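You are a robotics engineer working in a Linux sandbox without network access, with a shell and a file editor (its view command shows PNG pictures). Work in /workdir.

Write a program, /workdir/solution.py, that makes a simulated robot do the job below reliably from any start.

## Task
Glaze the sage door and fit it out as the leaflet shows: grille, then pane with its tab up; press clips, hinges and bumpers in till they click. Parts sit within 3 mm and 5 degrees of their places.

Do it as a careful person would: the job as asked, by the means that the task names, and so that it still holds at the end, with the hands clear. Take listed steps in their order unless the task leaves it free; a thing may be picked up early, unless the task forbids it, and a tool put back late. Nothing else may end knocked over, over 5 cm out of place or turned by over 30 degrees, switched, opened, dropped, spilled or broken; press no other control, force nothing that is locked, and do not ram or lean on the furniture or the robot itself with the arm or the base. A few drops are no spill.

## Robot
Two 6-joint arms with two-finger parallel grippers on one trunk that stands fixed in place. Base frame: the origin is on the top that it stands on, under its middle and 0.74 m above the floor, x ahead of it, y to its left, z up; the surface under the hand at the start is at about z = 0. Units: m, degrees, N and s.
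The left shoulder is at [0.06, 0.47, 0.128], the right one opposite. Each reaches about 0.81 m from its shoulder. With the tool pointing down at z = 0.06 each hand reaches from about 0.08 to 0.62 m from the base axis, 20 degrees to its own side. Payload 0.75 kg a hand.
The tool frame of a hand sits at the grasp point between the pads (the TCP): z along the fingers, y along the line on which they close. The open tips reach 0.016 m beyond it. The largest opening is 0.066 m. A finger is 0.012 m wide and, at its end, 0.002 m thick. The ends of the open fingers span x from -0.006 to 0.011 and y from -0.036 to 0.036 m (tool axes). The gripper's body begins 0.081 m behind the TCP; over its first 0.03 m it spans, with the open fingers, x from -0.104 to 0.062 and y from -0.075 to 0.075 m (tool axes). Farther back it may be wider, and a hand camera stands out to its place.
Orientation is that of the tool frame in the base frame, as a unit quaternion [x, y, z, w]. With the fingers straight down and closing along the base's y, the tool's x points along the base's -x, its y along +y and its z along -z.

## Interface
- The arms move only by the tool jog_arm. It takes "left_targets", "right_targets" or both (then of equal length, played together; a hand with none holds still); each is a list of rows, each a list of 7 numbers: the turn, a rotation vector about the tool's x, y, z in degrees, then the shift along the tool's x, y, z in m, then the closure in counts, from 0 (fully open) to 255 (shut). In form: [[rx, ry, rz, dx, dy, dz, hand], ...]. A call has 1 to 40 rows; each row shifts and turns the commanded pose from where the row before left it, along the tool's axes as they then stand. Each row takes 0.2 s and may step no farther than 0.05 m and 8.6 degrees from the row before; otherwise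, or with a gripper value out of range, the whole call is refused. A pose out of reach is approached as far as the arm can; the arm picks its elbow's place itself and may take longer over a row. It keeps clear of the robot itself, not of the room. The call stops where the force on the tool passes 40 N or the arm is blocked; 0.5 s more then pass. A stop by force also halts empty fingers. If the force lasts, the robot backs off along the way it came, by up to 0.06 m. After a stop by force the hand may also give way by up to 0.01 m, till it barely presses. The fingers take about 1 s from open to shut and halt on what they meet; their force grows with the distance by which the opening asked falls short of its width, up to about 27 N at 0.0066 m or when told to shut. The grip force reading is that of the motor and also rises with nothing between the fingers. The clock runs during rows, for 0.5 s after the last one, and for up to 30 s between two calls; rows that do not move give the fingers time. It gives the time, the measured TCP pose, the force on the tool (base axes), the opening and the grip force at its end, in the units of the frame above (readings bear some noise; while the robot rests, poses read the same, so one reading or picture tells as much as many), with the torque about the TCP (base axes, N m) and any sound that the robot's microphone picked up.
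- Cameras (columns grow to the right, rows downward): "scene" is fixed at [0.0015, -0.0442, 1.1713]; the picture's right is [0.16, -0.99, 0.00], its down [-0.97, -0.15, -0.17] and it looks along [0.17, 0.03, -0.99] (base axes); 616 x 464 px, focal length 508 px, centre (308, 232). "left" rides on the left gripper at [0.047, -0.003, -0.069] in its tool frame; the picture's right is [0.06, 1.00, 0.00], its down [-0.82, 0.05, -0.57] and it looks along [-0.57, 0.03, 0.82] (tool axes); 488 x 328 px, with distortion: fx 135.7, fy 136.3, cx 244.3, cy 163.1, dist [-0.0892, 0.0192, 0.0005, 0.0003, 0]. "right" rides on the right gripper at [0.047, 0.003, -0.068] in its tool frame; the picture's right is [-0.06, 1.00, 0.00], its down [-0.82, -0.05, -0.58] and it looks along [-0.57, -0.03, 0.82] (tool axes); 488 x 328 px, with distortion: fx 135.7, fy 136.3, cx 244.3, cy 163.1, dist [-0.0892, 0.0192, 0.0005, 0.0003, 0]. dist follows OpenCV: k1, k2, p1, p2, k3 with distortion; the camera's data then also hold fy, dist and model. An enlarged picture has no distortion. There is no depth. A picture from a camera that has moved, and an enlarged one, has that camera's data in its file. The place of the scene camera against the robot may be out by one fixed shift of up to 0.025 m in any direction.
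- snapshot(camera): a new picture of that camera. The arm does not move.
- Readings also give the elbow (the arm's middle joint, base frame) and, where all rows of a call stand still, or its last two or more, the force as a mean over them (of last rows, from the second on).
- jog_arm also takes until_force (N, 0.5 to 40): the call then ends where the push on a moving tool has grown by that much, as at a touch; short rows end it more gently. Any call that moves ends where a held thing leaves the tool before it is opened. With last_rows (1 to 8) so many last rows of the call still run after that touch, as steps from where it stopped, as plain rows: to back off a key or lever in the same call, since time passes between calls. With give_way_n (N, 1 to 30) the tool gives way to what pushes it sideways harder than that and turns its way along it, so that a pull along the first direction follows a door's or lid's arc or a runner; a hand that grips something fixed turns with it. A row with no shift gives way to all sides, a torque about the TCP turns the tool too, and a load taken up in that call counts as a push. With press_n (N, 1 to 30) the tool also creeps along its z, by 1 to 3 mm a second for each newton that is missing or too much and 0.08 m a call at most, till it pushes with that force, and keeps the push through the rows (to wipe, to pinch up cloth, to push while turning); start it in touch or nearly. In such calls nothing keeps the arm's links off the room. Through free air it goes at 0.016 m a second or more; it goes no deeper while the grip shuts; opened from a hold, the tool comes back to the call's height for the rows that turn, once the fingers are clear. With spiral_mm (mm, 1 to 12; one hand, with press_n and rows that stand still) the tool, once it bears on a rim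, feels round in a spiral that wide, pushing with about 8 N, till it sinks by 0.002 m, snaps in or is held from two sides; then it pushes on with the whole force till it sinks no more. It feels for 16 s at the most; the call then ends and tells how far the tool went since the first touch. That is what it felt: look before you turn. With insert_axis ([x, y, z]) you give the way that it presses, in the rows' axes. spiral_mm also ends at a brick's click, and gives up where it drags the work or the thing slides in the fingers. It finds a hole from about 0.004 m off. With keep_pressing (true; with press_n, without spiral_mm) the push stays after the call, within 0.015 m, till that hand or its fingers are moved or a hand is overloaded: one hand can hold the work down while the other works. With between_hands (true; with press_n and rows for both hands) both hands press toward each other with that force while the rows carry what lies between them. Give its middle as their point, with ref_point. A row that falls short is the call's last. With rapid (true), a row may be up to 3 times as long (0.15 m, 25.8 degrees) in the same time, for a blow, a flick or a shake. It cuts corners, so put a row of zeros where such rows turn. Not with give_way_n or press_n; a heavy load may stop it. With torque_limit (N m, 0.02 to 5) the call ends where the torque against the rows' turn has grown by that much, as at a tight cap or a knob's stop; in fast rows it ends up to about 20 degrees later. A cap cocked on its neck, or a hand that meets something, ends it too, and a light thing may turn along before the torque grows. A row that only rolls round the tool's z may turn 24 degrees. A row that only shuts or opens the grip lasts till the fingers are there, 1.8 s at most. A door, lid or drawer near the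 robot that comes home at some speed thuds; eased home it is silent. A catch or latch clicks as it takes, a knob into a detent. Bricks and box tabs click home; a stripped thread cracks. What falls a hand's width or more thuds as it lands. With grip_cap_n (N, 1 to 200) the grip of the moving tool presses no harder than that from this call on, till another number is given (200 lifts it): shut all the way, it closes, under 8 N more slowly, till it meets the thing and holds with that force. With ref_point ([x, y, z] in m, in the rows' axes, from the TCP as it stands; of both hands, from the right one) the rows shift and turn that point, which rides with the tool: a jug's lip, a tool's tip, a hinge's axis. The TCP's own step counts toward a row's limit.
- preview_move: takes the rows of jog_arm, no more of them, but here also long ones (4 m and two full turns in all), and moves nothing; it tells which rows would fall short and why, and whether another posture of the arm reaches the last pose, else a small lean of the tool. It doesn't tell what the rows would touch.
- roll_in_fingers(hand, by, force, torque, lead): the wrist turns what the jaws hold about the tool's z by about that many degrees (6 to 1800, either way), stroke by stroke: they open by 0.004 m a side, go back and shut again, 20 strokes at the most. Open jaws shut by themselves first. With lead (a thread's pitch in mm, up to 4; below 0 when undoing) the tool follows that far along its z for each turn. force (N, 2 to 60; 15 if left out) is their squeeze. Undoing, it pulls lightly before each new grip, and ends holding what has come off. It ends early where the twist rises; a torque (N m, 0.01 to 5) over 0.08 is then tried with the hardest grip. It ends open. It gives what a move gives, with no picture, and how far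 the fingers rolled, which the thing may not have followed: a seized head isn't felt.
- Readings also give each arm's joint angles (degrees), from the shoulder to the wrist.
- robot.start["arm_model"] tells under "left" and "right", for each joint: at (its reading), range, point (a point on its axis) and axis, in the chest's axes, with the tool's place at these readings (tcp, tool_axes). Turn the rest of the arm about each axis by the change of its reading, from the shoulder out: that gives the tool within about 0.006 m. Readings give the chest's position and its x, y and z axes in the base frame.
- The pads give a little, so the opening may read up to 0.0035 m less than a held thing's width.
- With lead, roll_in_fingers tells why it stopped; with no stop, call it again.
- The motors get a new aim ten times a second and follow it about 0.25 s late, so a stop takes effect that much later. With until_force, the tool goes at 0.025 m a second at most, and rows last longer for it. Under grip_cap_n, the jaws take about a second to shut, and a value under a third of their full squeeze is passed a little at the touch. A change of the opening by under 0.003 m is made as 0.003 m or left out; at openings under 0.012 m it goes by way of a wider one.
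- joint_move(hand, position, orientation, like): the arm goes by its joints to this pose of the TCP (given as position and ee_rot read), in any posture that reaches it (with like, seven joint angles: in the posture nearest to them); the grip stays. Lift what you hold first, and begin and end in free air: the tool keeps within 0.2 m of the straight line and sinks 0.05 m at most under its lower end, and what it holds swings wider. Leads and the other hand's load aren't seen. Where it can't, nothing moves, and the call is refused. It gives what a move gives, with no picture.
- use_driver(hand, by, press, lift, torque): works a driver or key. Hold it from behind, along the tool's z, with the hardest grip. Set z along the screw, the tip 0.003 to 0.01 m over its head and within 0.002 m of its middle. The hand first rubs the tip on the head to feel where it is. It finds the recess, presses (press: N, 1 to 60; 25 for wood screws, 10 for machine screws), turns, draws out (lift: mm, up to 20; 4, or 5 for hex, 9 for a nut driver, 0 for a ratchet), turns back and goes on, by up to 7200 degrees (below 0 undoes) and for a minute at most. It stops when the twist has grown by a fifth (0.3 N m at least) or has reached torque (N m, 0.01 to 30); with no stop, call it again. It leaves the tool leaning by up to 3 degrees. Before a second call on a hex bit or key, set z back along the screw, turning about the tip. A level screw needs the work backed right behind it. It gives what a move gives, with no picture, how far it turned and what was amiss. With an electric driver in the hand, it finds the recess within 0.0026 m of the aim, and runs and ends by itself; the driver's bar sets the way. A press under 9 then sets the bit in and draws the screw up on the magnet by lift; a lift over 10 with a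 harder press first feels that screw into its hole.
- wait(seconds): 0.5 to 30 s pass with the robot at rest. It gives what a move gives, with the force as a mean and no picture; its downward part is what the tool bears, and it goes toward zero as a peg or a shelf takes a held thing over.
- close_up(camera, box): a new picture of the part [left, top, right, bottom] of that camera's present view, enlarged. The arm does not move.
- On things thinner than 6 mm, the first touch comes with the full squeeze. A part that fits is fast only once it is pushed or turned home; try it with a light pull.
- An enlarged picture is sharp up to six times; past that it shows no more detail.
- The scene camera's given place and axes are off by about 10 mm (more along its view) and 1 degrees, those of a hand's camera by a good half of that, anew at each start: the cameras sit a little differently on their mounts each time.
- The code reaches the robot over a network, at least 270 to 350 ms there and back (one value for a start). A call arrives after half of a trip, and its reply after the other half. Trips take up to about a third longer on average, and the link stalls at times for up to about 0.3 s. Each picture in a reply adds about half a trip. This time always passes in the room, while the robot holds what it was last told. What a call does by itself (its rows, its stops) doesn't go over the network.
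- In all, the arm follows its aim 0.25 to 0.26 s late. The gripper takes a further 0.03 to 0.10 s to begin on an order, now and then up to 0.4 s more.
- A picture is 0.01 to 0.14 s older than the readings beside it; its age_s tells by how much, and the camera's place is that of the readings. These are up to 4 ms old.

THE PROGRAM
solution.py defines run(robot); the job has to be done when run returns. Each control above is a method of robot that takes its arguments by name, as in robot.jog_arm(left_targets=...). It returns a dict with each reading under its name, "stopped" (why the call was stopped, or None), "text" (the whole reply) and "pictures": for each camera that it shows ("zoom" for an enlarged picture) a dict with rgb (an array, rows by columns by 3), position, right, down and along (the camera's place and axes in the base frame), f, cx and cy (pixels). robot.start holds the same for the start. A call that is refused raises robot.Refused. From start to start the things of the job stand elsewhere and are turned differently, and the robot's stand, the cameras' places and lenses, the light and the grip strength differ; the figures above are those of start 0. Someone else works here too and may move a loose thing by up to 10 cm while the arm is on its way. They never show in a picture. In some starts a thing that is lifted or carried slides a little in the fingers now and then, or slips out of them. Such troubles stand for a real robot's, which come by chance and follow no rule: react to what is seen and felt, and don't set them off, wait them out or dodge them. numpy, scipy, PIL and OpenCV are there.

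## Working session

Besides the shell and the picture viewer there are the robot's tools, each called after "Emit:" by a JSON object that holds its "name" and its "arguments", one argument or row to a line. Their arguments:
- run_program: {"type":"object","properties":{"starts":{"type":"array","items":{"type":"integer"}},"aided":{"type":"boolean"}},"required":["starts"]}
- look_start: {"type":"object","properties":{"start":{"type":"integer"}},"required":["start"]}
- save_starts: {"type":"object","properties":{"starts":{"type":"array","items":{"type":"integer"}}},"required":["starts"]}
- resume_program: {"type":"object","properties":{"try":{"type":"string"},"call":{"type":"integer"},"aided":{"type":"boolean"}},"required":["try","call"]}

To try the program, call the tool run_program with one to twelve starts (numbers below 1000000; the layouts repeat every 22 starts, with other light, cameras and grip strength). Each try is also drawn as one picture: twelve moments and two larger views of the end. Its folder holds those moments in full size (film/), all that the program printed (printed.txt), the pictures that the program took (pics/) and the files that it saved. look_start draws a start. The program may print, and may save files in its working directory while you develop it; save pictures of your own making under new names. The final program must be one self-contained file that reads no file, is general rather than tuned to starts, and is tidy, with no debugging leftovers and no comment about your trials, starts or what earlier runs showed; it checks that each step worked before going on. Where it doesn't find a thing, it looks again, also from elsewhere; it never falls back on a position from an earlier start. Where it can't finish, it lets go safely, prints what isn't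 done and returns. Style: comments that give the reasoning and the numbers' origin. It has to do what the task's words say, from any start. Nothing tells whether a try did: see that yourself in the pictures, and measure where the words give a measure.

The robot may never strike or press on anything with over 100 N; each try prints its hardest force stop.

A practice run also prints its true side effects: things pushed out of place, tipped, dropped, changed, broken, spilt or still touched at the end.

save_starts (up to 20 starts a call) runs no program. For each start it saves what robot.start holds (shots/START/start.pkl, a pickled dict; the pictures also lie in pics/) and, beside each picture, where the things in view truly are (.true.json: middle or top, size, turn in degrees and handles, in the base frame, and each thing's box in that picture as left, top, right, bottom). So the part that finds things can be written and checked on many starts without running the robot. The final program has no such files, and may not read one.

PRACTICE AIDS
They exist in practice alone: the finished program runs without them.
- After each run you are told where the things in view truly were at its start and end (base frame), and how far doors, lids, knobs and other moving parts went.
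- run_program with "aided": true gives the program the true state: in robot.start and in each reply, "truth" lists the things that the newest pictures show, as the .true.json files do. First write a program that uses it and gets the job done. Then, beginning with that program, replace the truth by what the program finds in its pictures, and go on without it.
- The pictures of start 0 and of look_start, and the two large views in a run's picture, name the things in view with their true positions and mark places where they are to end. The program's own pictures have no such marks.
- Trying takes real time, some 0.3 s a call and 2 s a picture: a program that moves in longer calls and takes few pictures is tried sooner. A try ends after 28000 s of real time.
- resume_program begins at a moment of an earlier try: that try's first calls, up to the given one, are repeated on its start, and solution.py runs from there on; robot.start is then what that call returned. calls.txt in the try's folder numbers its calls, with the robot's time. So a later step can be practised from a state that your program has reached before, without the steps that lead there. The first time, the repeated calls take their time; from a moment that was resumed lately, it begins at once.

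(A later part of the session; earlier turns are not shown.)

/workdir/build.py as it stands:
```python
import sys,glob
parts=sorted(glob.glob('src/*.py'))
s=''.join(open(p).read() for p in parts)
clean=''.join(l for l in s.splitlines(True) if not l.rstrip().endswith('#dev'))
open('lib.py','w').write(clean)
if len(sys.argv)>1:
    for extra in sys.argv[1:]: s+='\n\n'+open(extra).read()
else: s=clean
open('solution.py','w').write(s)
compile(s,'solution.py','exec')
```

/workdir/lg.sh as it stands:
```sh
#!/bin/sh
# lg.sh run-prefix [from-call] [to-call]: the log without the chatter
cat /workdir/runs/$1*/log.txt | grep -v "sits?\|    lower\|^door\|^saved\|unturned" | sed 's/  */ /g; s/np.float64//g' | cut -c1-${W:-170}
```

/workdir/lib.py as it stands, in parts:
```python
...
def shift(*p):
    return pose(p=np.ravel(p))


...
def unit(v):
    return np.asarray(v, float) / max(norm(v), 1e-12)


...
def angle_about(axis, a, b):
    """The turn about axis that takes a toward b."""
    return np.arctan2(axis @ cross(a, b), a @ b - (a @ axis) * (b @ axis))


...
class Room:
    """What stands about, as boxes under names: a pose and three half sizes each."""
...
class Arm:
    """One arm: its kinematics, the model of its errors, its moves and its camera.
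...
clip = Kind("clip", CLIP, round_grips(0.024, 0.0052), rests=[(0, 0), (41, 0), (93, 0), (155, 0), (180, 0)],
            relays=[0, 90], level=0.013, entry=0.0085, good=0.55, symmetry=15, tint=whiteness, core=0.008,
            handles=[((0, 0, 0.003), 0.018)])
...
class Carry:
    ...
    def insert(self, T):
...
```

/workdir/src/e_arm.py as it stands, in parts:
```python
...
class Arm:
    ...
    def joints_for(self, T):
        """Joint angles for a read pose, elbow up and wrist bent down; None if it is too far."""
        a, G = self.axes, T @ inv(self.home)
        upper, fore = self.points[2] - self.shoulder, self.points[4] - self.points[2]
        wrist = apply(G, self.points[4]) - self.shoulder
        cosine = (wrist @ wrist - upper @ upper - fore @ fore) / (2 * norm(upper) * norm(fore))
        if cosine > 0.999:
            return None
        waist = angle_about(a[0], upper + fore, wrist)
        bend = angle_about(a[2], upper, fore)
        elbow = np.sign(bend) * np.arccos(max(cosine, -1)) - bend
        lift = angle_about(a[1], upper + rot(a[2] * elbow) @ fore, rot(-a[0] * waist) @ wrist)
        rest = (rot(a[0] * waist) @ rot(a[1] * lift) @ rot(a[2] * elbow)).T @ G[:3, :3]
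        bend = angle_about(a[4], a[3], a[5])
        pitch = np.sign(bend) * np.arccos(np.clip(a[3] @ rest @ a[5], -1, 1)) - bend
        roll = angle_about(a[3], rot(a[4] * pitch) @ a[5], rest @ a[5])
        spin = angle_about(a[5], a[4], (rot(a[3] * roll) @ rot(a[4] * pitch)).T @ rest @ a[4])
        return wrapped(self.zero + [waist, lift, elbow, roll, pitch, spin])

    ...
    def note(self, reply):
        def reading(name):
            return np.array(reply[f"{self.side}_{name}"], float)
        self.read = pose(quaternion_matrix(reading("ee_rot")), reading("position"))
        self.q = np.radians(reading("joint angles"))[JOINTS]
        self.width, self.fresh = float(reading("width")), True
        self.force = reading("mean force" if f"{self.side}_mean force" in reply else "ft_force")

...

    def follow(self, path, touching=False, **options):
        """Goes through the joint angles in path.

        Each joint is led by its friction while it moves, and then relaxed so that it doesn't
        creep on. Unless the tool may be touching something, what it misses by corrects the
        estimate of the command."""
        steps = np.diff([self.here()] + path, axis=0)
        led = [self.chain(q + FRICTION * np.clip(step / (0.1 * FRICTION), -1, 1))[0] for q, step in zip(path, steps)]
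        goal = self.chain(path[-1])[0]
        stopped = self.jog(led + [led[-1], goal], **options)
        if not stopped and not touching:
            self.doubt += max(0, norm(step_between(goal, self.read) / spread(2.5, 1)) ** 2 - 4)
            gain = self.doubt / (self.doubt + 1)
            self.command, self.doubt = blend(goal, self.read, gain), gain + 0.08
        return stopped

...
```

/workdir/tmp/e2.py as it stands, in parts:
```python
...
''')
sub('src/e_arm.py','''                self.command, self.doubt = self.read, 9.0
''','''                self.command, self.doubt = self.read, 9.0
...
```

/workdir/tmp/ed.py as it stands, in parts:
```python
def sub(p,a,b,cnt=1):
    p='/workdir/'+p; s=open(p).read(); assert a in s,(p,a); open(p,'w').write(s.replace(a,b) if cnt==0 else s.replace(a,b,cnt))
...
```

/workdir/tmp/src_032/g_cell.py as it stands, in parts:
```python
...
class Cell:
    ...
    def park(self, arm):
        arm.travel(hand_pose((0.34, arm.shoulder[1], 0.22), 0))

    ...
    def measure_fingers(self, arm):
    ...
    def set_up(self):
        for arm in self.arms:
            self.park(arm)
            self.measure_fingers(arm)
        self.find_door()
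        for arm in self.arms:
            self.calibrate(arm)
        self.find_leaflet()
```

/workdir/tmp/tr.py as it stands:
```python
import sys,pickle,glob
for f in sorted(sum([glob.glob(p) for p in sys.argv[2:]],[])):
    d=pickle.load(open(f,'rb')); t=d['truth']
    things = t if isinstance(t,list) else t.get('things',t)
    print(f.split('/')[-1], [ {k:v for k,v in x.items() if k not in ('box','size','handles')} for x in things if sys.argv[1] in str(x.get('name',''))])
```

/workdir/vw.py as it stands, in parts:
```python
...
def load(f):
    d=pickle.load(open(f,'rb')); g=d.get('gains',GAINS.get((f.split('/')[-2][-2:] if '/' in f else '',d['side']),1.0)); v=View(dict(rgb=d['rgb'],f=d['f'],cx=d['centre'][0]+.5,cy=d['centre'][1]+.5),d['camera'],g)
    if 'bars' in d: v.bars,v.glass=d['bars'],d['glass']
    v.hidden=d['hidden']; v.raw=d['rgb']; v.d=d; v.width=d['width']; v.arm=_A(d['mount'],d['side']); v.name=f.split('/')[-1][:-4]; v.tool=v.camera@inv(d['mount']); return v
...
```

```bash
cd /workdir && cat runs/033_start78/mycalls.txt | cut -c1-260; ls runs/033_start78 runs/033_start78/pics; cat runs/033_start78/calls.txt | cut -c1-200 | head -20
```

```text
1 jog_arm {'left_targets': 23} t=3.1 p=[0.3119, 0.2156, 0.3143] F=[5.5, -2.8, 2.2] w=0.066 g=0.1 stop=None {'left hand out of reach, approached as far as the arm can': 'row 12 (row 12: joint 5 at its end (1 is at the shoulder); short by 0.03 m and 2.0 degrees)
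2 jog_arm {'left_targets': 1} t=4.5 p=[0.3118, 0.2158, 0.3143] F=[2.8, -2.0, 0.8] w=0.034 g=0.0 stop=None {'left_mean force': [3.95, -2.64, 1.1], 'right_mean force': [-0.17, -0.07, -0.69], "left joints allow a turn about the tool's z of": [220.0, -120.0]}
3 close_up {'camera': 'left', 'box': [199, 110, 289, 170]} 
4 jog_arm {'left_targets': 1} t=6.6 p=[0.3115, 0.216, 0.3147] F=[5.6, -3.4, 2.0] w=0.0119 g=0.2 stop=None {'left_mean force': [4.96, -2.8, 1.92], 'right_mean force': [-0.08, -0.18, 0.0], "left joints allow a turn about the tool's z of": [220.0, -120.0]}
5 close_up {'camera': 'left', 'box': [203, 112, 285, 167]} 
6 jog_arm {'left_targets': 1} t=9.0 p=[0.3113, 0.2162, 0.3148] F=[3.9, -1.4, 2.0] w=0.066 g=0.0 stop=None {'left_mean force': [4.47, -2.31, 1.9], 'right_mean force': [-0.39, -0.46, -0.4], "left joints allow a turn about the tool's z of": [220.0, -120.0]}
7 close_up {'camera': 'left', 'box': [174, 100, 314, 194]} 
8 jog_arm {'right_targets': 9} t=12.2 p=[0.3434, -0.4684, 0.2345] F=[-0.5, 0.6, -1.0] w=0.066 g=0.0 stop=None {"right joints allow a turn about the tool's z of": [170.0, -170.0]}
9 jog_arm {'right_targets': 1} t=13.6 p=[0.3434, -0.4682, 0.2346] F=[0.1, 0.6, -0.3] w=0.034 g=0.1 stop=None {'left_mean force': [3.32, -2.24, 1.49], 'right_mean force': [-0.1, 0.07, -0.42], "right joints allow a turn about the tool's z of": [170.0, -170.0]}
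10 close_up {'camera': 'right', 'box': [199, 110, 289, 170]} 
11 jog_arm {'right_targets': 1} t=15.4 p=[0.3435, -0.4681, 0.2347] F=[0.3, 0.4, -0.5] w=0.0119 g=0.1 stop=None {'left_mean force': [3.16, -1.95, 1.15], 'right_mean force': [-0.19, 0.11, -0.42], "right joints allow a turn about the tool's z of": [170.0, -170.0]
12 close_up {'camera': 'right', 'box': [203, 112, 285, 167]} 
13 jog_arm {'right_targets': 1} t=17.6 p=[0.3435, -0.4681, 0.2348] F=[0.7, 0.4, -0.3] w=0.0657 g=0.1 stop=None {'left_mean force': [2.84, -1.63, 0.96], 'right_mean force': [-0.05, 0.17, -0.22], "right joints allow a turn about the tool's z of": [170.0, -170.0]
14 close_up {'camera': 'right', 'box': [174, 100, 314, 194]} 
15 jog_arm {'left_targets': 19} t=19.3 p=[0.3109, 0.2155, 0.3204] F=[-4.0, 1.0, -3.4] w=0.066 g=0.0 stop=None {'left hand out of reach, approached as far as the arm can': 'row 1 (row 1: joint 5 at its end (1 is at the shoulder); short by 0.009 m and 1.0 degree
16 jog_arm {'right_targets': 4} t=20.9 p=[0.3438, -0.4702, 0.2349] F=[2.9, 0.3, 1.0] w=0.0657 g=0.2 stop=None {"right joints allow a turn about the tool's z of": [170.0, -170.0]}
runs/033_start78:
calls.txt
film
film.png
log.txt
mycalls.txt
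pics
printed.txt
solution.py

runs/033_start78/pics:
000_left.json
000_left.png
000_right.json
000_right.png
000_scene.json
000_scene.png
003_zoom.json
003_zoom.png
006_zoom.json
006_zoom.png
008_zoom.json
008_zoom.png
012_zoom.json
012_zoom.png
014_zoom.json
014_zoom.png
017_zoom.json
017_zoom.png
1 3.1 s jog_arm
2 4.5 s jog_arm
3 4.9 s close_up
4 6.6 s jog_arm
5 6.9 s close_up
6 9.0 s jog_arm
7 9.3 s close_up
8 12.2 s jog_arm
9 13.6 s jog_arm
10 13.9 s close_up
11 15.4 s jog_arm
12 15.7 s close_up
13 17.6 s jog_arm
14 17.9 s close_up
15 19.3 s jog_arm
16 20.9 s jog_arm
```

Emit:
{"name": "save_starts", "arguments": {
  "starts": [78]
}}

```text
shots/78: start.pkl, pics/000_scene.true.json, pics/000_right.true.json, pics/000_left.true.json
```

```bash
cd /workdir && head -1 runs/033_start78/mycalls.txt; sed -n 15p runs/033_start78/mycalls.txt; cat runs/033_start78/printed.txt; python3 - <<'E'
import pickle,numpy as np,glob
S=pickle.load(open('shots/78/start.pkl','rb'))
for k in S:
    if k.startswith('left'): print(k,S[k])
print(S['arm_model']['left']['range'], S['arm_model']['left']['at'])
for f in sorted(glob.glob('shots/*/start.pkl'),key=lambda f:int(f.split('/')[1])):
    S=pickle.load(open(f,'rb')); print(f,S['left_position'],S['left_joint angles'],S['right_position'],S['right_joint angles'])
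E
```

```text
1 jog_arm {'left_targets': 23} t=3.1 p=[0.3119, 0.2156, 0.3143] F=[5.5, -2.8, 2.2] w=0.066 g=0.1 stop=None {'left hand out of reach, approached as far as the arm can': 'row 12 (row 12: joint 5 at its end (1 is at the shoulder); short by 0.03 m and 2.0 degrees)', "left joints allow a turn about the tool's z of": [220.0, -120.0]}
15 jog_arm {'left_targets': 19} t=19.3 p=[0.3109, 0.2155, 0.3204] F=[-4.0, 1.0, -3.4] w=0.066 g=0.0 stop=None {'left hand out of reach, approached as far as the arm can': 'row 1 (row 1: joint 5 at its end (1 is at the shoulder); short by 0.009 m and 1.0 degrees)', "left joints allow a turn about the tool's z of": [220.0, -120.0]}
n find_door
    self.look_from(arm, np.array([0.3, y, DOOR_TOP]), 0.2, yaw)
    ~~~~~~~~~~~~~~^^^^^^^^^^^^^^^^^^^^^^^^^^^^^^^^^^^^^^^^^^^^^
  File "solution.py", line 1159, in look_from
    raise OutOfReach(f"the {arm.side} arm can't look there")
<run_path>.OutOfReach: the left arm can't look there

Not in place: grille, pane, clip, clip, clip, clip, hinge, hinge, bumper, bumper 16 calls 1 s cpu
left_position [0.2895, 0.0049, 0.2278]
left_ee_rot [0.003, 1.0, 0.018, -0.009]
left_ft_force [-0.4, -0.7, 0.1]
left_moment [0.12, 0.04, 0.03]
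left_width 0.066
left_grasp_force 0.2
left_joint angles [63.8, 49.3, 0.0, 11.0, 0.0, 122.1, 63.4]
left_elbow [0.1778, 0.2309, 0.2791]
[[-175.0, 175.0], [-104.0, 70.0], [0.0, 0.0], [2.0, 178.0], [-175.0, 175.0], [-105.0, 126.0], [-175.0, 175.0]] [63.77, 49.27, 0.0, 11.02, 0.05, 122.07, 63.41]
shots/0/start.pkl [0.2865, 0.0289, 0.2428] [62.8, 33.6, 0.0, 37.5, 0.0, 109.9, 62.4] [0.3593, -0.3044, 0.2444] [28.9, -2.8, 0.0, 90.3, 0.1, 93.3, 28.7]
shots/1/start.pkl [0.2887, 0.0126, 0.2425] [63.4, 41.8, 0.0, 22.5, 0.0, 116.7, 63.1] [0.3664, -0.4031, 0.2685] [12.4, -7.8, 0.0, 91.1, -0.1, 97.5, 12.3]
shots/2/start.pkl [0.2846, 0.0464, 0.2629] [62.0, 30.2, 0.0, 39.3, 0.1, 111.6, 61.7] [0.3524, -0.3293, 0.271] [25.8, -5.8, 0.0, 88.5, -0.1, 97.9, 25.7]
shots/3/start.pkl [0.3961, 0.4694, 0.2397] [0.2, -3.9, 0.0, 92.4, -0.2, 92.3, 0.1] [0.4223, -0.3497, 0.2444] [18.5, 5.0, 0.0, 80.7, -0.2, 95.1, 18.4]
shots/4/start.pkl [0.3337, 0.1138, 0.2667] [52.4, 21.1, 0.0, 53.5, 0.0, 106.4, 52.1] [0.3359, -0.1072, 0.243] [52.7, 21.3, 0.0, 57.8, 0.1, 101.9, 52.4]
shots/5/start.pkl [0.3398, 0.0934, 0.2428] [53.4, 24.9, 0.0, 52.1, -0.1, 104.0, 53.1] [0.2822, -0.2126, 0.3167] [49.2, -0.7, 0.0, 73.7, 0.0, 107.8, 49.2]
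shots/6/start.pkl [0.3964, 0.4697, 0.2967] [0.2, -2.4, 0.0, 79.7, -0.2, 103.6, 0.1] [0.3086, -0.2816, 0.3025] [37.0, -7.0, 0.0, 83.6, 0.2, 104.2, 36.9]
shots/7/start.pkl [0.2868, 0.0303, 0.2429] [62.7, 33.1, 0.0, 38.3, 0.1, 109.6, 62.4] [0.2974, -0.2941, 0.2927] [36.5, -10.5, 0.0, 89.3, 0.0, 102.0, 36.4]
shots/8/start.pkl [0.3953, 0.4697, 0.203] [0.2, -3.8, 0.0, 99.2, -0.1, 85.4, 0.1] [0.2911, -0.3389, 0.3647] [29.6, -11.7, 0.0, 75.9, 0.0, 116.5, 29.5]
shots/9/start.pkl [0.3961, 0.4696, 0.279] [0.1, -3.1, 0.0, 83.9, -0.1, 100.1, -0.2] [0.31, -0.2808, 0.2844] [37.1, -7.4, 0.0, 87.6, 0.0, 100.5, 36.9]
shots/10/start.pkl [0.3003, 0.4699, 0.3251] [0.1, -19.1, 0.0, 90.9, -0.1, 108.9, -0.1] [0.2799, -0.419, 0.341] [13.1, -20.7, 0.0, 89.0, -0.1, 112.5, 13.1]
shots/11/start.pkl [0.3162, 0.1566, 0.2435] [50.7, 9.8, 0.0, 74.5, 0.1, 96.6, 50.5] [0.3344, -0.1107, 0.243] [52.6, 20.4, 0.0, 59.3, 0.1, 101.4, 52.3]
shots/12/start.pkl [0.396, 0.4693, 0.263] [0.2, -3.6, 0.0, 87.6, -0.2, 96.9, 0.0] [0.318, -0.3083, 0.2687] [32.1, -9.5, 0.0, 92.8, -0.1, 97.5, 32.0]
shots/13/start.pkl [0.3466, 0.0647, 0.2421] [54.7, 33.9, 0.0, 37.1, 0.1, 110.1, 54.4] [0.3058, -0.1757, 0.2433] [50.1, 5.4, 0.0, 80.4, 0.0, 95.1, 49.8]
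shots/14/start.pkl [0.2886, 0.0153, 0.2424] [63.3, 39.7, 0.0, 26.5, 0.0, 114.8, 63.0] [0.3377, -0.3156, 0.245] [29.1, -7.3, 0.0, 95.2, 0.0, 93.0, 29.0]
shots/15/start.pkl [0.328, 0.1291, 0.2433] [51.8, 16.0, 0.0, 65.7, 0.1, 99.2, 51.5] [0.3155, -0.1578, 0.2434] [50.7, 9.4, 0.0, 75.0, 0.1, 96.5, 50.4]
shots/16/start.pkl [0.3205, 0.1471, 0.2436] [51.1, 11.9, 0.0, 71.6, 0.0, 97.5, 50.8] [0.3049, -0.1772, 0.2442] [50.1, 5.0, 0.0, 80.8, 0.0, 95.1, 49.7]
shots/17/start.pkl [0.3224, 0.1436, 0.2432] [51.3, 12.7, 0.0, 70.5, -0.1, 97.7, 51.0] [0.3369, -0.1018, 0.2433] [53.0, 22.6, 0.0, 55.7, 0.1, 102.6, 52.5]
shots/18/start.pkl [0.3091, 0.1718, 0.2763] [50.2, 7.2, 0.0, 71.7, 0.0, 101.9, 49.9] [0.3409, -0.0911, 0.2428] [53.4, 25.5, 0.0, 51.1, 0.1, 104.4, 53.2]
shots/19/start.pkl [0.2839, 0.0495, 0.2674] [62.0, 29.5, 0.0, 39.5, 0.1, 111.9, 61.6] [0.3942, -0.2796, 0.244] [29.7, 5.6, 0.0, 80.0, 0.0, 95.3, 29.5]
shots/20/start.pkl [0.397, 0.471, 0.2992] [-0.1, -2.2, 0.0, 78.9, -0.1, 104.1, -0.2] [0.2857, -0.3672, 0.3043] [24.4, -19.0, 0.0, 94.9, 0.1, 104.8, 24.3]
shots/21/start.pkl [0.3279, 0.1295, 0.2432] [51.8, 16.0, 0.0, 65.8, 0.1, 99.1, 51.5] [0.3091, -0.1704, 0.2438] [50.3, 6.6, 0.0, 78.7, 0.0, 95.6, 49.9]
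shots/78/start.pkl [0.2895, 0.0049, 0.2278] [63.8, 49.3, 0.0, 11.0, 0.0, 122.1, 63.4] [0.2785, -0.3763, 0.3502] [23.2, -18.0, 0.0, 84.8, 0.0, 113.8, 23.3]
```

```bash
cd /workdir && grep -c "out of reach" runs/03[23]*/mycalls.txt; grep -h "out of reach" runs/03[23]*/mycalls.txt | cut -c1-330 | head -20; python3 - <<'E'
import json
for n in ('003','006'):
    print(json.load(open(f'runs/033_start78/pics/{n}_zoom.json')))
E
```

```text
runs/032_start66/mycalls.txt:0
runs/032_start67/mycalls.txt:0
runs/032_start68/mycalls.txt:0
runs/032_start69/mycalls.txt:0
runs/032_start70/mycalls.txt:0
runs/032_start71/mycalls.txt:0
runs/032_start72/mycalls.txt:0
runs/032_start73/mycalls.txt:0
runs/032_start74/mycalls.txt:0
runs/032_start75/mycalls.txt:0
runs/032_start76/mycalls.txt:0
runs/032_start77/mycalls.txt:0
runs/033_start78/mycalls.txt:2
runs/033_start79/mycalls.txt:1
runs/033_start80/mycalls.txt:0
runs/033_start81/mycalls.txt:0
runs/033_start82/mycalls.txt:0
runs/033_start83/mycalls.txt:0
runs/033_start84/mycalls.txt:0
runs/033_start85/mycalls.txt:0
runs/033_start86/mycalls.txt:0
runs/033_start87/mycalls.txt:1
runs/033_start88/mycalls.txt:0
runs/033_start92/mycalls.txt:0
1 jog_arm {'left_targets': 23} t=3.1 p=[0.3119, 0.2156, 0.3143] F=[5.5, -2.8, 2.2] w=0.066 g=0.1 stop=None {'left hand out of reach, approached as far as the arm can': 'row 12 (row 12: joint 5 at its end (1 is at the shoulder); short by 0.03 m and 2.0 degrees)', "left joints allow a turn about the tool's z of": [220.0, -120.0]}
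15 jog_arm {'left_targets': 19} t=19.3 p=[0.3109, 0.2155, 0.3204] F=[-4.0, 1.0, -3.4] w=0.066 g=0.0 stop=None {'left hand out of reach, approached as far as the arm can': 'row 1 (row 1: joint 5 at its end (1 is at the shoulder); short by 0.009 m and 1.0 degrees)', "left joints allow a turn about the tool's z of": [220.0, -120.0]
824 jog_arm {'left_targets': 22} t=2103.6 p=[0.2898, 0.3388, 0.2473] F=[-0.4, -0.8, -2.3] w=0.0112 g=33.2 stop=None {'left hand out of reach, approached as far as the arm can': 'row 9 (row 9: joint 5 at its end (1 is at the shoulder); short by 0.019 m and 3.0 degrees)', "left joints allow a turn about the tool's z of": [240.0, -
36 jog_arm {'right_targets': 23} t=76.2 p=[0.3334, 0.0122, 0.2199] F=[-0.9, -2.6, 0.5] w=0.0659 g=0.1 stop=None {'right hand out of reach, approached as far as the arm can': 'row 20 (row 20: the arm is stretched; short by 0.01 m and 0.0 degrees)', "right joints allow a turn about the tool's z of": [130.0, -210.0]}
{'position': [0.3185, 0.2259, 0.3968], 'right': [-0.2193, 0.9696, -0.1085], 'down': [0.9735, 0.2099, -0.0914], 'along': [-0.0659, -0.1257, -0.9899], 'f': 718.0, 'cx': 245.8, 'cy': 288.8, 'age_s': 0.025}
{'position': [0.3179, 0.2266, 0.3969], 'right': [-0.2197, 0.9695, -0.1083], 'down': [0.9733, 0.2103, -0.092], 'along': [-0.0663, -0.1257, -0.9898], 'f': 790.6, 'cx': 245.7, 'cy': 303.8, 'age_s': 0.041}
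```

View /workdir/runs/033_start78/film.png

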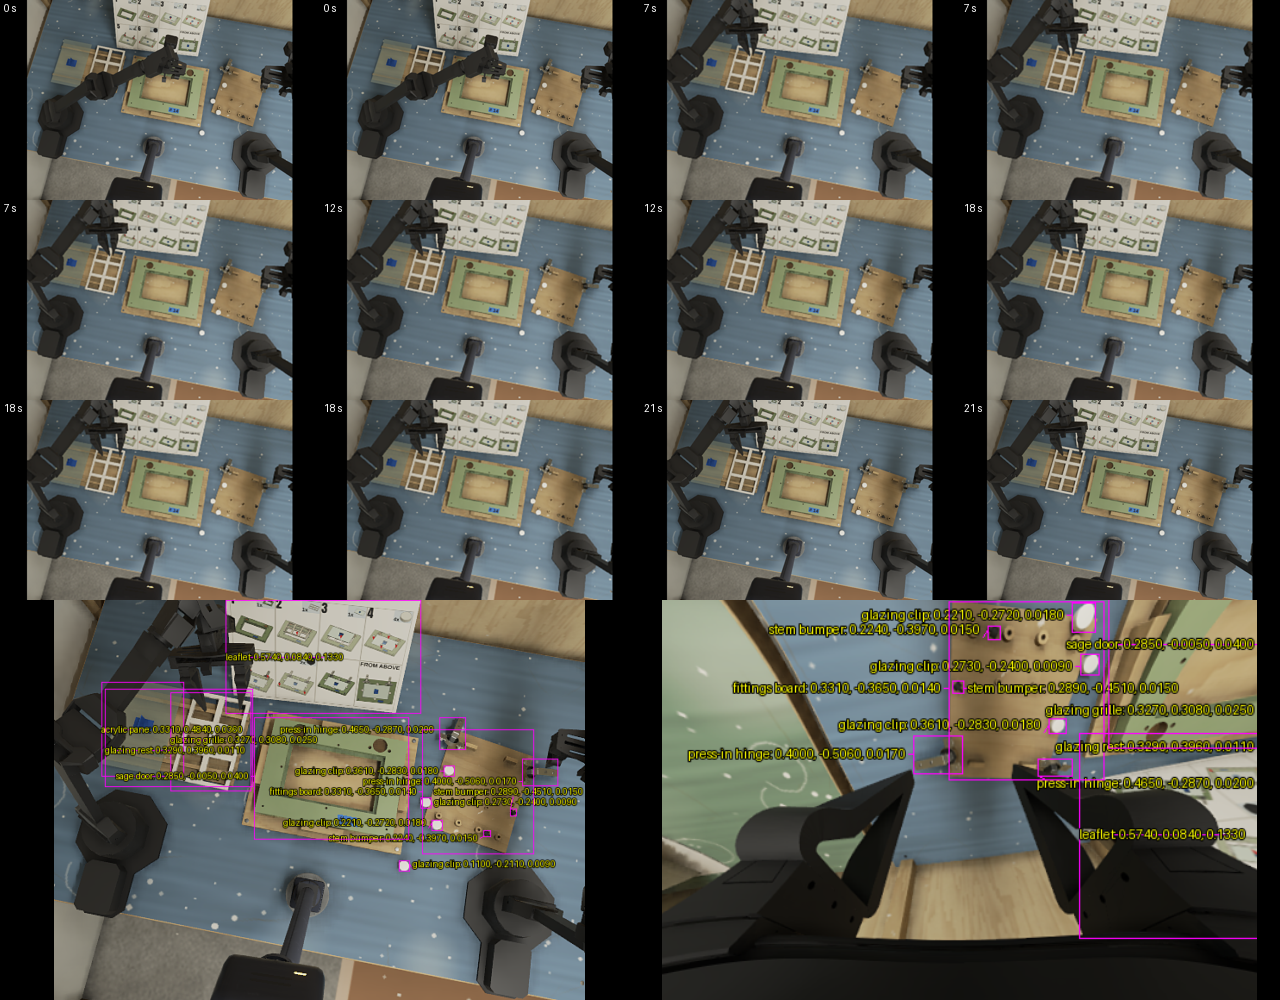

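```bash
cd /workdir && python3 build.py && python3 - <<'E'
import pickle,numpy as np,glob
from lib import *
class R: pass
for n in (0,1,14,5,78):
    r=R(); r.start=pickle.load(open(f'shots/{n}/start.pkl','rb'))
    for side in ('left','right'):
        a=Arm(r,side,Room())
        upper, fore = a.points[2] - a.shoulder, a.points[4] - a.points[2]
        print(n,side,np.degrees(a.zero).round(1),'bend',np.degrees(angle_about(a.axes[2],upper,fore)).round(1),'wrist',np.degrees(angle_about(a.axes[4],a.axes[3],a.axes[5])).round(1))
E
```

```text
0 left [ 62.8  33.6  37.5   0.  109.9  62.4] bend 26.3 wrist 109.9
0 right [28.9 -2.8 90.2  0.1 93.3 28.7] bend 79.0 wrist 93.3
1 left [ 63.4  41.8  22.5   0.  116.7  63.1] bend 11.3 wrist 116.7
1 right [12.4 -7.8 91.1 -0.1 97.5 12.3] bend 79.9 wrist 97.5
14 left [ 63.3  39.7  26.5   0.  114.8  63. ] bend 15.3 wrist 114.8
14 right [29.1 -7.4 95.2 -0.  93.  29. ] bend 83.9 wrist 93.0
5 left [ 5.34e+01  2.49e+01  5.21e+01 -1.00e-01  1.04e+02  5.31e+01] bend 40.9 wrist 104.0
5 right [ 49.2  -0.7  73.7   0.  107.8  49.2] bend 62.5 wrist 107.8
78 left [ 63.8  49.3  11.    0.  122.1  63.4] bend -0.2 wrist 122.1
78 right [ 23.2 -18.   84.8   0.  113.8  23.3] bend 73.6 wrist 113.8
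```

```bash
cd /workdir && cat tmp/ed.py && python3 - <<'E'
import sys; sys.path.insert(0,'tmp')
from ed import *
sub('src/e_arm.py','''        bend = angle_about(a[2], upper, fore)
        elbow = np.sign(bend) * np.arccos(max(cosine, -1)) - bend
''','''        elbow = np.arccos(max(cosine, -1)) - angle_about(a[2], upper, fore)
''')
sub('src/e_arm.py','''        bend = angle_about(a[4], a[3], a[5])
        pitch = np.sign(bend) * np.arccos(np.clip(a[3] @ rest @ a[5], -1, 1)) - bend
''','''        pitch = np.arccos(np.clip(a[3] @ rest @ a[5], -1, 1)) - angle_about(a[4], a[3], a[5])
''')
sub('src/e_arm.py','''    def follow(self, path, touching=False, **options):''','''    def bend_elbow(self):
        """Draws the hand in by the joints if the arm starts out nearly straight, as rows might
        then bend the elbow the wrong way."""
        if np.degrees(self.q[2]) < 25:
            T = shift(0.04 * unit((self.shoulder - self.read[:3, 3]) * [1, 1, 0])) @ self.read
            self.note(self.robot.joint_move(
                hand=self.side, position=T[:3, 3].tolist(), orientation=list(self.robot.start[f"{self.side}_ee_rot"]),
                like=np.insert(np.degrees(self.joints_for(T)), 2, 0).tolist()))
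            self.command, self.doubt = self.read, 9.0

    def follow(self, path, touching=False, **options):''')
sub('src/g_cell.py','''        for arm in self.arms:
            self.park(arm)
            self.measure_fingers(arm)''','''        for arm in self.arms:
            arm.bend_elbow()
            self.park(arm)
            self.measure_fingers(arm)''')
E
W=200 ./lg.sh 033_start79 | awk '/SEAT bumper/{f=1} f' | head -150
```

```text
def sub(p,a,b,cnt=1):
    p='/workdir/'+p; s=open(p).read(); assert a in s,(p,a); open(p,'w').write(s.replace(a,b) if cnt==0 else s.replace(a,b,cnt))
def between(p,a,b,new):
    p='/workdir/'+p; s=open(p).read(); i=s.index(a); j=s.index(b,i) if b else len(s); open(p,'w').write(s[:i]+new+s[j:])
SEAT bumper [-103. 148.]
LEG bumper right 418 costs 0.640 3.791 [ 265.8 -227. 6.8 133.2 92. -46.8] tilts [32, 60] w 0.013 to [229.5 195.3 50. 120. 0. 0. ] True
 approach 420 0.697 0.864 [ 0.56 0.14 -0.26 -0.07 -1.5 1.42]
 approach 422 0.670 0.815 [-0.44 0.16 0.37 -0.14 -1.05 0.01]
 round it 426 [-0.17 0.17 -0.95 -0.21 -0.01 -0.19] [-2.1 -1.6 0.1]
 gripped 427 11.200 [-0.11 0.45 -1.03 -0.28 0.05 -0.32]
 in hand 429 0.647 0.746 [-0.81 -0.2 0.22 0.28 -1.79 0.01] w 11.200
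 in hand 431 0.481 0.419 [ 2.25 -0.11 -0.11 0.12 -3.17 0.01] w 11.200
TROUBLE 431 the bumper isn't in the fingers as it was
 examine bumper 438 0.667 0.826 [ 262.5 -225.3 7.2 52.1 91.9 -46.9]
 examine bumper 440 0.774 0.805 [ 262.5 -224.7 6.2 -159.6 90.5 -47.1]
 examined bumper [((0.67), (0.78)), ((0.77), (0.66))] [ 262.6 -225. 6.6 50.5 91.3 -47. ]
LEG bumper right 440 costs 0.640 3.791 [ 262.6 -225. 6.7 133. 92. -47. ] tilts [32, 60] w 0.013 to [229.5 195.3 50. 120. 0. 0. ] True
 approach 442 0.694 0.864 [ 0.85 0.06 0.22 -0.19 -1.71 1.28]
 approach 444 0.686 0.840 [-0.89 0.32 0.18 0.05 -0.98 0.15]
 round it 448 [-0.27 0.66 0.72 0.03 -0.05 -0.38] [0. 0.3 1.3]
 gripped 449 11.600 [-0.26 0.82 0.72 -0.11 0.01 -0.27]
 in hand 451 0.664 0.778 [-1.69 -0.03 0.61 -0.23 -1.98 -0.01] w 11.600
 in hand 453 0.465 0.525 [-1.01 0.09 0.45 -0.06 -1.63 0. ] w 11.600
 door 455 0.343 35 [ 0.26 0.5 -0.4 ]
 hole 0.167 2 [ 0.26 0.5 -0.4 ]
 lined up 457 [ 0.37 0.35 12.27 -0.2 -0.25 0.19]
 peck 459 [0.08 1.43 2.01] [-0.22 -0.57 -0.25] [-2.1 -4.9 -0.3] 
 peck 463 [ 0.33 1.14 -0.89] [-0.64 -0.39 0.05] [-0.1 -1.2 -0.1] 
 peck 467 [ 0.37 2.15 -0.72] [-0.49 -1.02 -0.35] [0.3 0.2 2.2] 
 peck 472 [-0.07 2.34 -1.01] [-0.48 -1.07 -0.05] [-1.6 -2.8 2.6] 
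 peck 475 [1.31 1.88 3.04] [-0.62 -0.69 -0.48] [1.2 2. 0.8] 
 peck 478 [0.55 1.89 2.74] [-0.18 -0.73 -0.41] [-2.1 -2.6 1.6] 
 peck 481 [0.14 1.26 3.07] [-0.27 -0.9 -0.34] [-1.6 -1.7 2.4] 
 in hand 484 0.484 0.368 [-0.31 -0.03 -3.62 0.07 -0.32 -0. ] w 11.200
TROUBLE 484 the bumper isn't in the fingers as it was
 examine bumper 491 0.283 0.356 [ 257.2 -217.9 6.4 110.2 92.4 -38.6]
 examine bumper 493 0.521 0.425 [ 258.9 -219.5 12.1 177.3 178.5 42. ]
 examined bumper [((0.28), (0.32)), ((0.52), (0.33))] [ 259. -220.2 12.7 179.9 176.9 47. ]
LEG bumper right 493 costs 1.000 1.440 [ 259.2 -220. 12.7 15. 180. 0. ] tilts [40, 48] w 0.013 to [298.4 -29.2 55.6 90.2 92. 90.2] False
 approach 495 0.322 0.381 [ 5.6 0.46 1.23 4.84 -3.36 1.18]
 approach 497 0.323 0.337 [ 3.05 0.1 -1.03 1.59 -0.45 0.49]
TROUBLE 497 the bumper isn't where it was
 examine bumper 501 0.513 0.574 [ 256.6 -221.9 21.7 6.9 3.5 -138.4]
 examine bumper 503 0.542 0.448 [ 259.2 -221. 14.5 174. 175.6 69.5]
 examined bumper [((0.51), (-0.13)), ((0.54), (0.46))] [ 258.9 -220.9 14.6 172.8 173.2 95.9]
LEG bumper right 503 costs 0.977 1.440 [ 258.9 -220.9 14.6 95.9 173.2 95.9] tilts [33, 48] w 0.013 to [298.4 -29.2 55.6 90.2 92. 90.2] False
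 approach 505 -0.093 0.145 [-0.03 1.01 -3.13 0.75 1.97 0.88]
TROUBLE 505 the bumper isn't where it was
 examine bumper 509 0.417 0.426 [ 256.7 -222.1 20.4 2.1 2.8 -160. ]
 examine bumper 511 0.550 0.471 [ 259.6 -221. 16. -179.8 177. 101.5]
 examined bumper [((0.42), (-0.15)), ((0.55), (0.38))] [ 258.8 -220.9 15.3 175.6 174.7 108.7]
LEG bumper right 511 costs 1.266 1.156 [ 258.7 -220.5 15.3 0. 180. 0. ] tilts [45, 43] w 0.013 to [298.4 -29.2 55.6 90.2 92. 90.2] False
 approach 513 0.240 0.214 [ 6.03 -0.49 1.89 2.82 -7.23 2.14]
TROUBLE 513 the bumper isn't where it was
 examine bumper 517 0.464 0.500 [ 256.7 -222.1 21.9 2. 1.5 -135.3]
 examine bumper 519 0.556 0.460 [ 259.7 -221. 14.9 170.5 175.2 85. ]
 examined bumper [((0.46), (-0.19)), ((0.56), (0.46))] [ 259. -221. 14.5 170.5 172.5 97. ]
LEG bumper right 519 costs 0.693 1.440 [ 259. -221. 14.5 97. 172.5 97. ] tilts [32, 48] w 0.013 to [298.4 -29.2 55.6 90.2 92. 90.2] False
 approach 521 -0.086 0.141 [ 0.69 2. -3.61 5.48 1.15 2.41]
TROUBLE 521 the bumper isn't where it was
 examine bumper 525 0.355 0.233 [ 257.6 -220.3 15.2 -180. 179.6 -22.1]
 examine bumper 527 0.546 0.460 [ 259.2 -220.8 14.2 175.9 176.7 87.9]
 examined bumper [((0.35), (0.57)), ((0.55), (0.32))] [ 258.2 -220.2 12.6 174.6 177.1 69.7]
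LEG bumper right 527 costs 1.000 1.440 [ 258.3 -220. 12.6 15. 180. 0. ] tilts [40, 48] w 0.013 to [298.4 -29.2 55.6 90.2 92. 90.2] False
 approach 529 0.359 0.365 [11.9 0.83 -2.62 8.6 -8.23 2.58]
 approach 531 0.322 0.313 [ 1.94 0.8 1.25 0.92 -1.98 0.7 ]
TROUBLE 531 the bumper isn't where it was
 examine bumper 535 0.329 0.262 [ 257.8 -220.2 12.5 -180. 179.5 -31.7]
 examine bumper 537 0.521 0.425 [ 258.8 -220. 12.9 176.1 176.5 25.9]
 examined bumper [((0.33), (0.51)), ((0.52), (0.33))] [ 258.8 -220.4 13. 176.6 175. 24.5]
LEG bumper right 537 costs 1.000 1.440 [ 259.1 -220.3 13. 15. 180. 0. ] tilts [40, 48] w 0.013 to [298.4 -29.2 55.6 90.2 92. 90.2] False
 approach 539 0.349 0.365 [ 9.09 -0.09 -0.72 8.82 -4.59 2.48]
 approach 541 0.324 0.361 [ 2.57 1.13 -0.26 -0.97 0.25 0.59]
 round it 545 [ 0.63 0.37 -0.4 -0.06 -0.2 -0.14] [-0.3 -0.2 -0.2]
 gripped 546 0.000 [ 0.62 0.38 -0.55 -0.06 -0.15 -0.13]
TROUBLE 546 the fingers closed to 0 mm on the bumper
 examine bumper 550 0.472 0.511 [ 256.6 -222. 22.1 5.7 3.4 -131.1]
 examine bumper 552 0.552 0.460 [ 259.3 -221.1 14.6 172.1 175.9 89.6]
 examined bumper [((0.47), (-0.22)), ((0.55), (0.39))] [ 258.2 -220.4 13. 176.4 172.8 89.9]
LEG bumper right 552 costs 1.745 0.640 [104.2 -14.1 5.4 -36.3 92. -36.3] tilts [32, 32] w 0.013 to [298.4 -27.5 55.6 -89.8 92. -89.8] False
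 approach 554 0.780 0.785 [ 0.71 -0.68 -0.26 0.2 0.88 -0.53]
 approach 556 0.801 0.733 [ 0.1 -0.01 0.14 -0.3 -0.59 -0. ]
 round it 560 [-0.08 -0.68 0.28 -0.01 0.12 -0.03] [ 0.5 -0.5 0.2]
 gripped 561 11.600 [ 0.55 -0.53 0.11 0.02 0.22 -0.04]
 in hand 563 0.638 0.600 [ 0.5 -0.06 2.28 -0.05 5.97 0. ] w 11.600
 in hand 565 0.697 0.615 [ 0.04 -0.8 0.52 0.03 6.17 -0. ] w 11.600
 put 568 [ 3.9 -1.19 -2.79 0.04 -1.19 0.41]
 examine bumper 572 0.813 0.833 [300.4 -26.6 53.8 133.3 91. -92. ]
 examine bumper 574 0.832 0.840 [299.7 -26.2 54.4 47.9 91.4 -91.5]
 examined bumper [((0.81), (0.81)), ((0.83), (0.84))] [300.1 -26.5 54.6 26.3 91.3 -91.8]
LEG bumper right 574 costs 0.856 1.978 [300.1 -26.5 54.7 88.2 92. -91.8] tilts [37, 55] w 0.013 to [229.5 195.3 50. 120. 0. 0. ] True
 approach 576 0.821 0.835 [-0.55 0.03 -0.68 0. -0.67 -0.15]
 approach 578 0.780 0.802 [-0.66 0.15 0.33 0.04 -0.75 -0.04]
 round it 582 [ 1.65 0.68 0.08 0.05 0.3 -0.04] [1.3 0.6 1.5]
 gripped 583 11.600 [ 0.92 0.92 -0.1 -0.14 -0.03 -0.02]
 in hand 585 0.712 0.863 [ 0.69 -0.67 0.58 -0.05 -1.33 -0.01] w 11.600
 in hand 587 0.496 0.490 [ 1.43 -0.38 0.69 -0.04 -2.07 -0. ] w 11.600
 door 589 0.916 87 [-0.51 -1.97 -0.66]
 hole 1.000 12 [-0.5 -1.98 -0.66]
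 lined up 591 [-2.95 0.6 8.31 0.12 0.13 0.02]
 peck 594 [ 1.62 0.48 -0.15] [-0.67 -0.14 0.12] [ 1.7 2.1 -0.7] 
 peck 598 [ 1.1 0.76 -0.58] [-0.54 -0.48 0.23] [1.9 3.2 1.6] 
 peck 602 [ 1.47 1.18 -0.57] [-0.21 -0.53 -0.41] [-2.5 -2.4 3.1] 
 peck 606 [ 1.13 0.5 -0.35] [-0.27 -0.63 -0.16] [1. 0.9 1.9] 
 peck 609 [1.18 1.21 1.47] [-0.48 -0.27 -0.14] [ 2.2 2.6 -0.2] 
 peck 612 [-0.61 0.47 -0.25] [-0.17 -0.09 -0.08] [-1.9 -3.7 0.2] 
 peck 616 [0.5 0.31 0.2 ] [-0.5 -0.34 0.25] [-0.8 -2.4 0. ] 
 in hand 619 0.468 0.481 [ 0.89 -0.11 0.83 0. -0.03 -0. ] w 11.600
 door 621 0.439 43 [-0.82 -1.08 -0.53]
 hole 1.000 12 [-0.91 -2.23 -0.53]
 lined up 623 [-1.77 0.68 7.07 0.18 0.19 0.28]
 peck 625 [1.16 1.24 2.47] [-0.31 -0.4 -0.17] [-2.9 -5.5 0.5] 
 peck 630 [ 0.83 3.23 -0.44] [-0.46 -0.84 -0.27] [-0.4 -1.4 3.1] 
 peck 633 [ 0.66 1.73 -0.13] [-0.38 -0.38 -0.03] [3.4 6.1 1.2] 
 peck 637 [-0.18 2.05 0.27] [-0.52 -0.34 -0.1 ] [-0.6 -3.4 -0.4] 
 peck 641 [ 0.57 3.44 -0.02] [-0.41 -0.93 -0.24] [0.6 3.1 1.2] 
 peck 644 [ 0.34 2.08 -0.15] [-0.29 -0.32 0.02] [0.9 2.3 0.1] 
 peck 648 [ 0.11 2.26 -0.16] [-0.47 -0.73 -0.03] [-1.1 -2.9 1.9] 
TROUBLE 649 the bumper doesn't go into its place
 examine bumper 657 0.813 0.833 [302.4 -27.9 53.9 88.7 91.1 -92.5]
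 examine bumper 659 0.810 0.802 [302.1 -27.4 54.8 108.4 91.6 -92.3]
 examined bumper [((0.81), (0.81)), ((0.81), (0.81))] [302.2 -27.7 54.6 103.1 91.4 -92.4]
LEG bumper right 659 costs 0.856 1.978 [302.2 -27.7 54.7 87.6 92. -92.4] tilts [37, 55] w 0.013 to [229.5 195.3 50. 120. 0. 0. ] True
 approach 661 0.815 0.810 [-0.21 -0.05 -0.58 -0.06 -1.03 0.03]
 approach 663 0.786 0.790 [-0.47 0.21 0.27 0.01 -1.04 0.09]
 round it 668 [ 0.52 1.65 0.29 0.03 0.04 -0.18] [ 1.1 0.9 -0.8]
 gripped 669 11.600 [ 1.64 1.41 0.13 -0.02 0.3 -0.28]
 in hand 671 0.664 0.769 [-0.77 -0.01 -0.03 -0.35 -1.87 -0.02] w 11.600
 in hand 673 0.537 0.635 [ 1.17 0.3 -0.1 0.03 1.52 -0. ] w 11.600
 door 675 0.386 39 [ 0.16 -0.17 0.16]
 hole 0.167 2 [ 0.16 -0.17 0.16]
 lined up 677 [ 0.16 -0.67 7.55 0.03 0.29 0.08]
 peck 679 [ 0.51 1.76 -0.81] [-0.28 -0.72 -0.21] [-2.2 -2.8 2.5] 
 peck 682 [1.29 1.4 0.62] [-0.24 -0.27 -0.24] [-4. -6.6 1.1] 
 peck 685 [ 0.6 0.25 -0.82] [ 0.08 -0.63 -0.14] [-1.3 -2.4 2.7] 
 peck 689 [ 0.96 1.94 -0.57] [-0.29 -0.9 -0.28] [2.2 4. 3.3] 
 peck 692 [ 0.23 1.58 -0.74] [-0.2 -0.55 -0.28] [0. 1.4 2.5] 
 peck 696 [ 0.13 1.24 -0.8 ] [-0.14 -0.76 -0.14] [-1.3 -3.7 0.7] 
 peck 699 [ 1.01 -0. -1. ] [-0.14 -0.04 -0.12] [-0.4 -1.4 0.8] 
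 in hand 702 0.483 0.460 [-4.97 0.05 0.02 -0.01 13.41 0. ] w 11.600
 door 704 0.436 41 [ 0.32 -0.6 0.08]
 hole 0.083 1 [ 0.32 -0.6 0.08]
 lined up 706 [ 0.23 -1.58 16.59 -0.42 -0.08 0.07]
 peck 709 [ 0.5 2.55 -0.77] [-0.33 -0.98 -0.59] [2.6 3.4 4.1] 
 peck 712 [-0.67 1.89 1.67] [-0.54 -0.51 -0.1 ] [0.7 0.8 0.5] 
 peck 716 [-0.04 2.22 -0.78] [-0.52 -0.85 -0.33] [-2.1 -3.7 1.6] 
 peck 720 [-0.44 2.11 -0.81] [-0.3 -0.61 -0.44] [-1.3 -2.4 1.8] 
 peck 723 [-1.14 1.97 1.77] [-0.4 -0.55 -0.03] [-2.2 -3.9 0.2] 
 peck 726 [-0.48 1.68 -0.87] [-0.17 -0.95 -0.33] [4. 6. 4.] 
 peck 729 [-1.35 2.26 1.17] [-0.33 -0.57 -0.17] [-4. -7.1 -0.4] 
TROUBLE 730 the bumper doesn't go into its place
 examine bumper 738 0.817 0.821 [300.3 -29.5 54.1 86.3 91.5 -94.1]
 examine bumper 740 0.808 0.802 [299.9 -29. 54.6 82.7 91.4 -93.8]
 examined bumper [((0.82), (0.79)), ((0.81), (0.83))] [300.1 -29.3 54.8 42.7 91.5 -94. ]
```

```bash
cd /workdir && cat show.py && ls runs/033_start79/ | grep -E "^v(4[3-9]|5[0-1]|58|62|67)" | tr '\n' ' ' && python3 show.py 4 0.8 'runs/033_start79/v431*' 'runs/033_start79/v455*' 'runs/033_start79/v484*' 'runs/033_start79/v491*' 'runs/033_start79/v493*' 'runs/033_start79/v495*' 'runs/033_start79/v501*' 'runs/033_start79/v503*' 'runs/033_start79/v587*' 'runs/033_start79/v589*' 'runs/033_start79/v621*' 'runs/033_start79/v675*'; python3 tmp/tr.py bumper 'runs/033_start79/v49[13]*' 'runs/033_start79/v503*'
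```

```text
import sys
from vw import *
import lib
SH=dict(grille=GRILLE,pane=PANE,clip=CLIP,bumper=BUMPER,hinge=HINGE)
def overlay(v,k=1):
    m=[]; sh=[s for n,s in SH.items() if n in v.name]
    T=v.d.get('T')
    if T is not None:
        e=DOOR_FACE if (v.name.endswith('5') or 'door' in v.name or not sh) else sh[0].edges(apply(inv(T),v.camera[:3,3]))
        uv=v.pixels(e[:,:3],T); m=[(uv[v.shows(uv)],(255,0,0))]
    return draw(v,m,k)
if __name__=='__main__':
    V=[v for p in sys.argv[3:] for v in loads(p)]
    sheet([overlay(v) for v in V],int(sys.argv[1]),scale=float(sys.argv[2]))
v431_bumper_ih.pkl v438_bumper_ex.pkl v440_bumper_ex.pkl v442_bumper_ap.pkl v444_bumper_ap.pkl v451_bumper_ih.pkl v453_bumper_ih.pkl v455_door.pkl v484_bumper_ih.pkl v491_bumper_ex.pkl v493_bumper_ex.pkl v495_bumper_ap.pkl v497_bumper_ap.pkl v501_bumper_ex.pkl v503_bumper_ex.pkl v505_bumper_ap.pkl v509_bumper_ex.pkl v511_bumper_ex.pkl v513_bumper_ap.pkl v517_bumper_ex.pkl v519_bumper_ex.pkl v585_bumper_ih.pkl v587_bumper_ih.pkl v589_door.pkl v621_door.pkl v671_bumper_ih.pkl v673_bumper_ih.pkl v675_door.pkl v491_bumper_ex.pkl [{'name': 'stem bumper', 'centre': [0.107, -0.017, 0.006], 'yaw': -37.0, 'tilt': 92, 'foot_top_z': [0.0, 0.013]}, {'name': 'stem bumper', 'centre': [0.257, -0.221, 0.006], 'yaw': 27.0, 'tilt': 56, 'foot_top_z': [-0.006, 0.018]}]
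v493_bumper_ex.pkl [{'name': 'stem bumper', 'centre': [0.107, -0.017, 0.006], 'yaw': -37.0, 'tilt': 92, 'foot_top_z': [0.0, 0.013]}, {'name': 'stem bumper', 'centre': [0.257, -0.221, 0.006], 'yaw': 27.0, 'tilt': 56, 'foot_top_z': [-0.006, 0.018]}]
v503_bumper_ex.pkl [{'name': 'stem bumper', 'centre': [0.107, -0.017, 0.006], 'yaw': -37.0, 'tilt': 92, 'foot_top_z': [0.0, 0.013]}, {'name': 'stem bumper', 'centre': [0.257, -0.221, 0.006], 'yaw': 27.0, 'tilt': 56, 'foot_top_z': [-0.006, 0.018]}]
```

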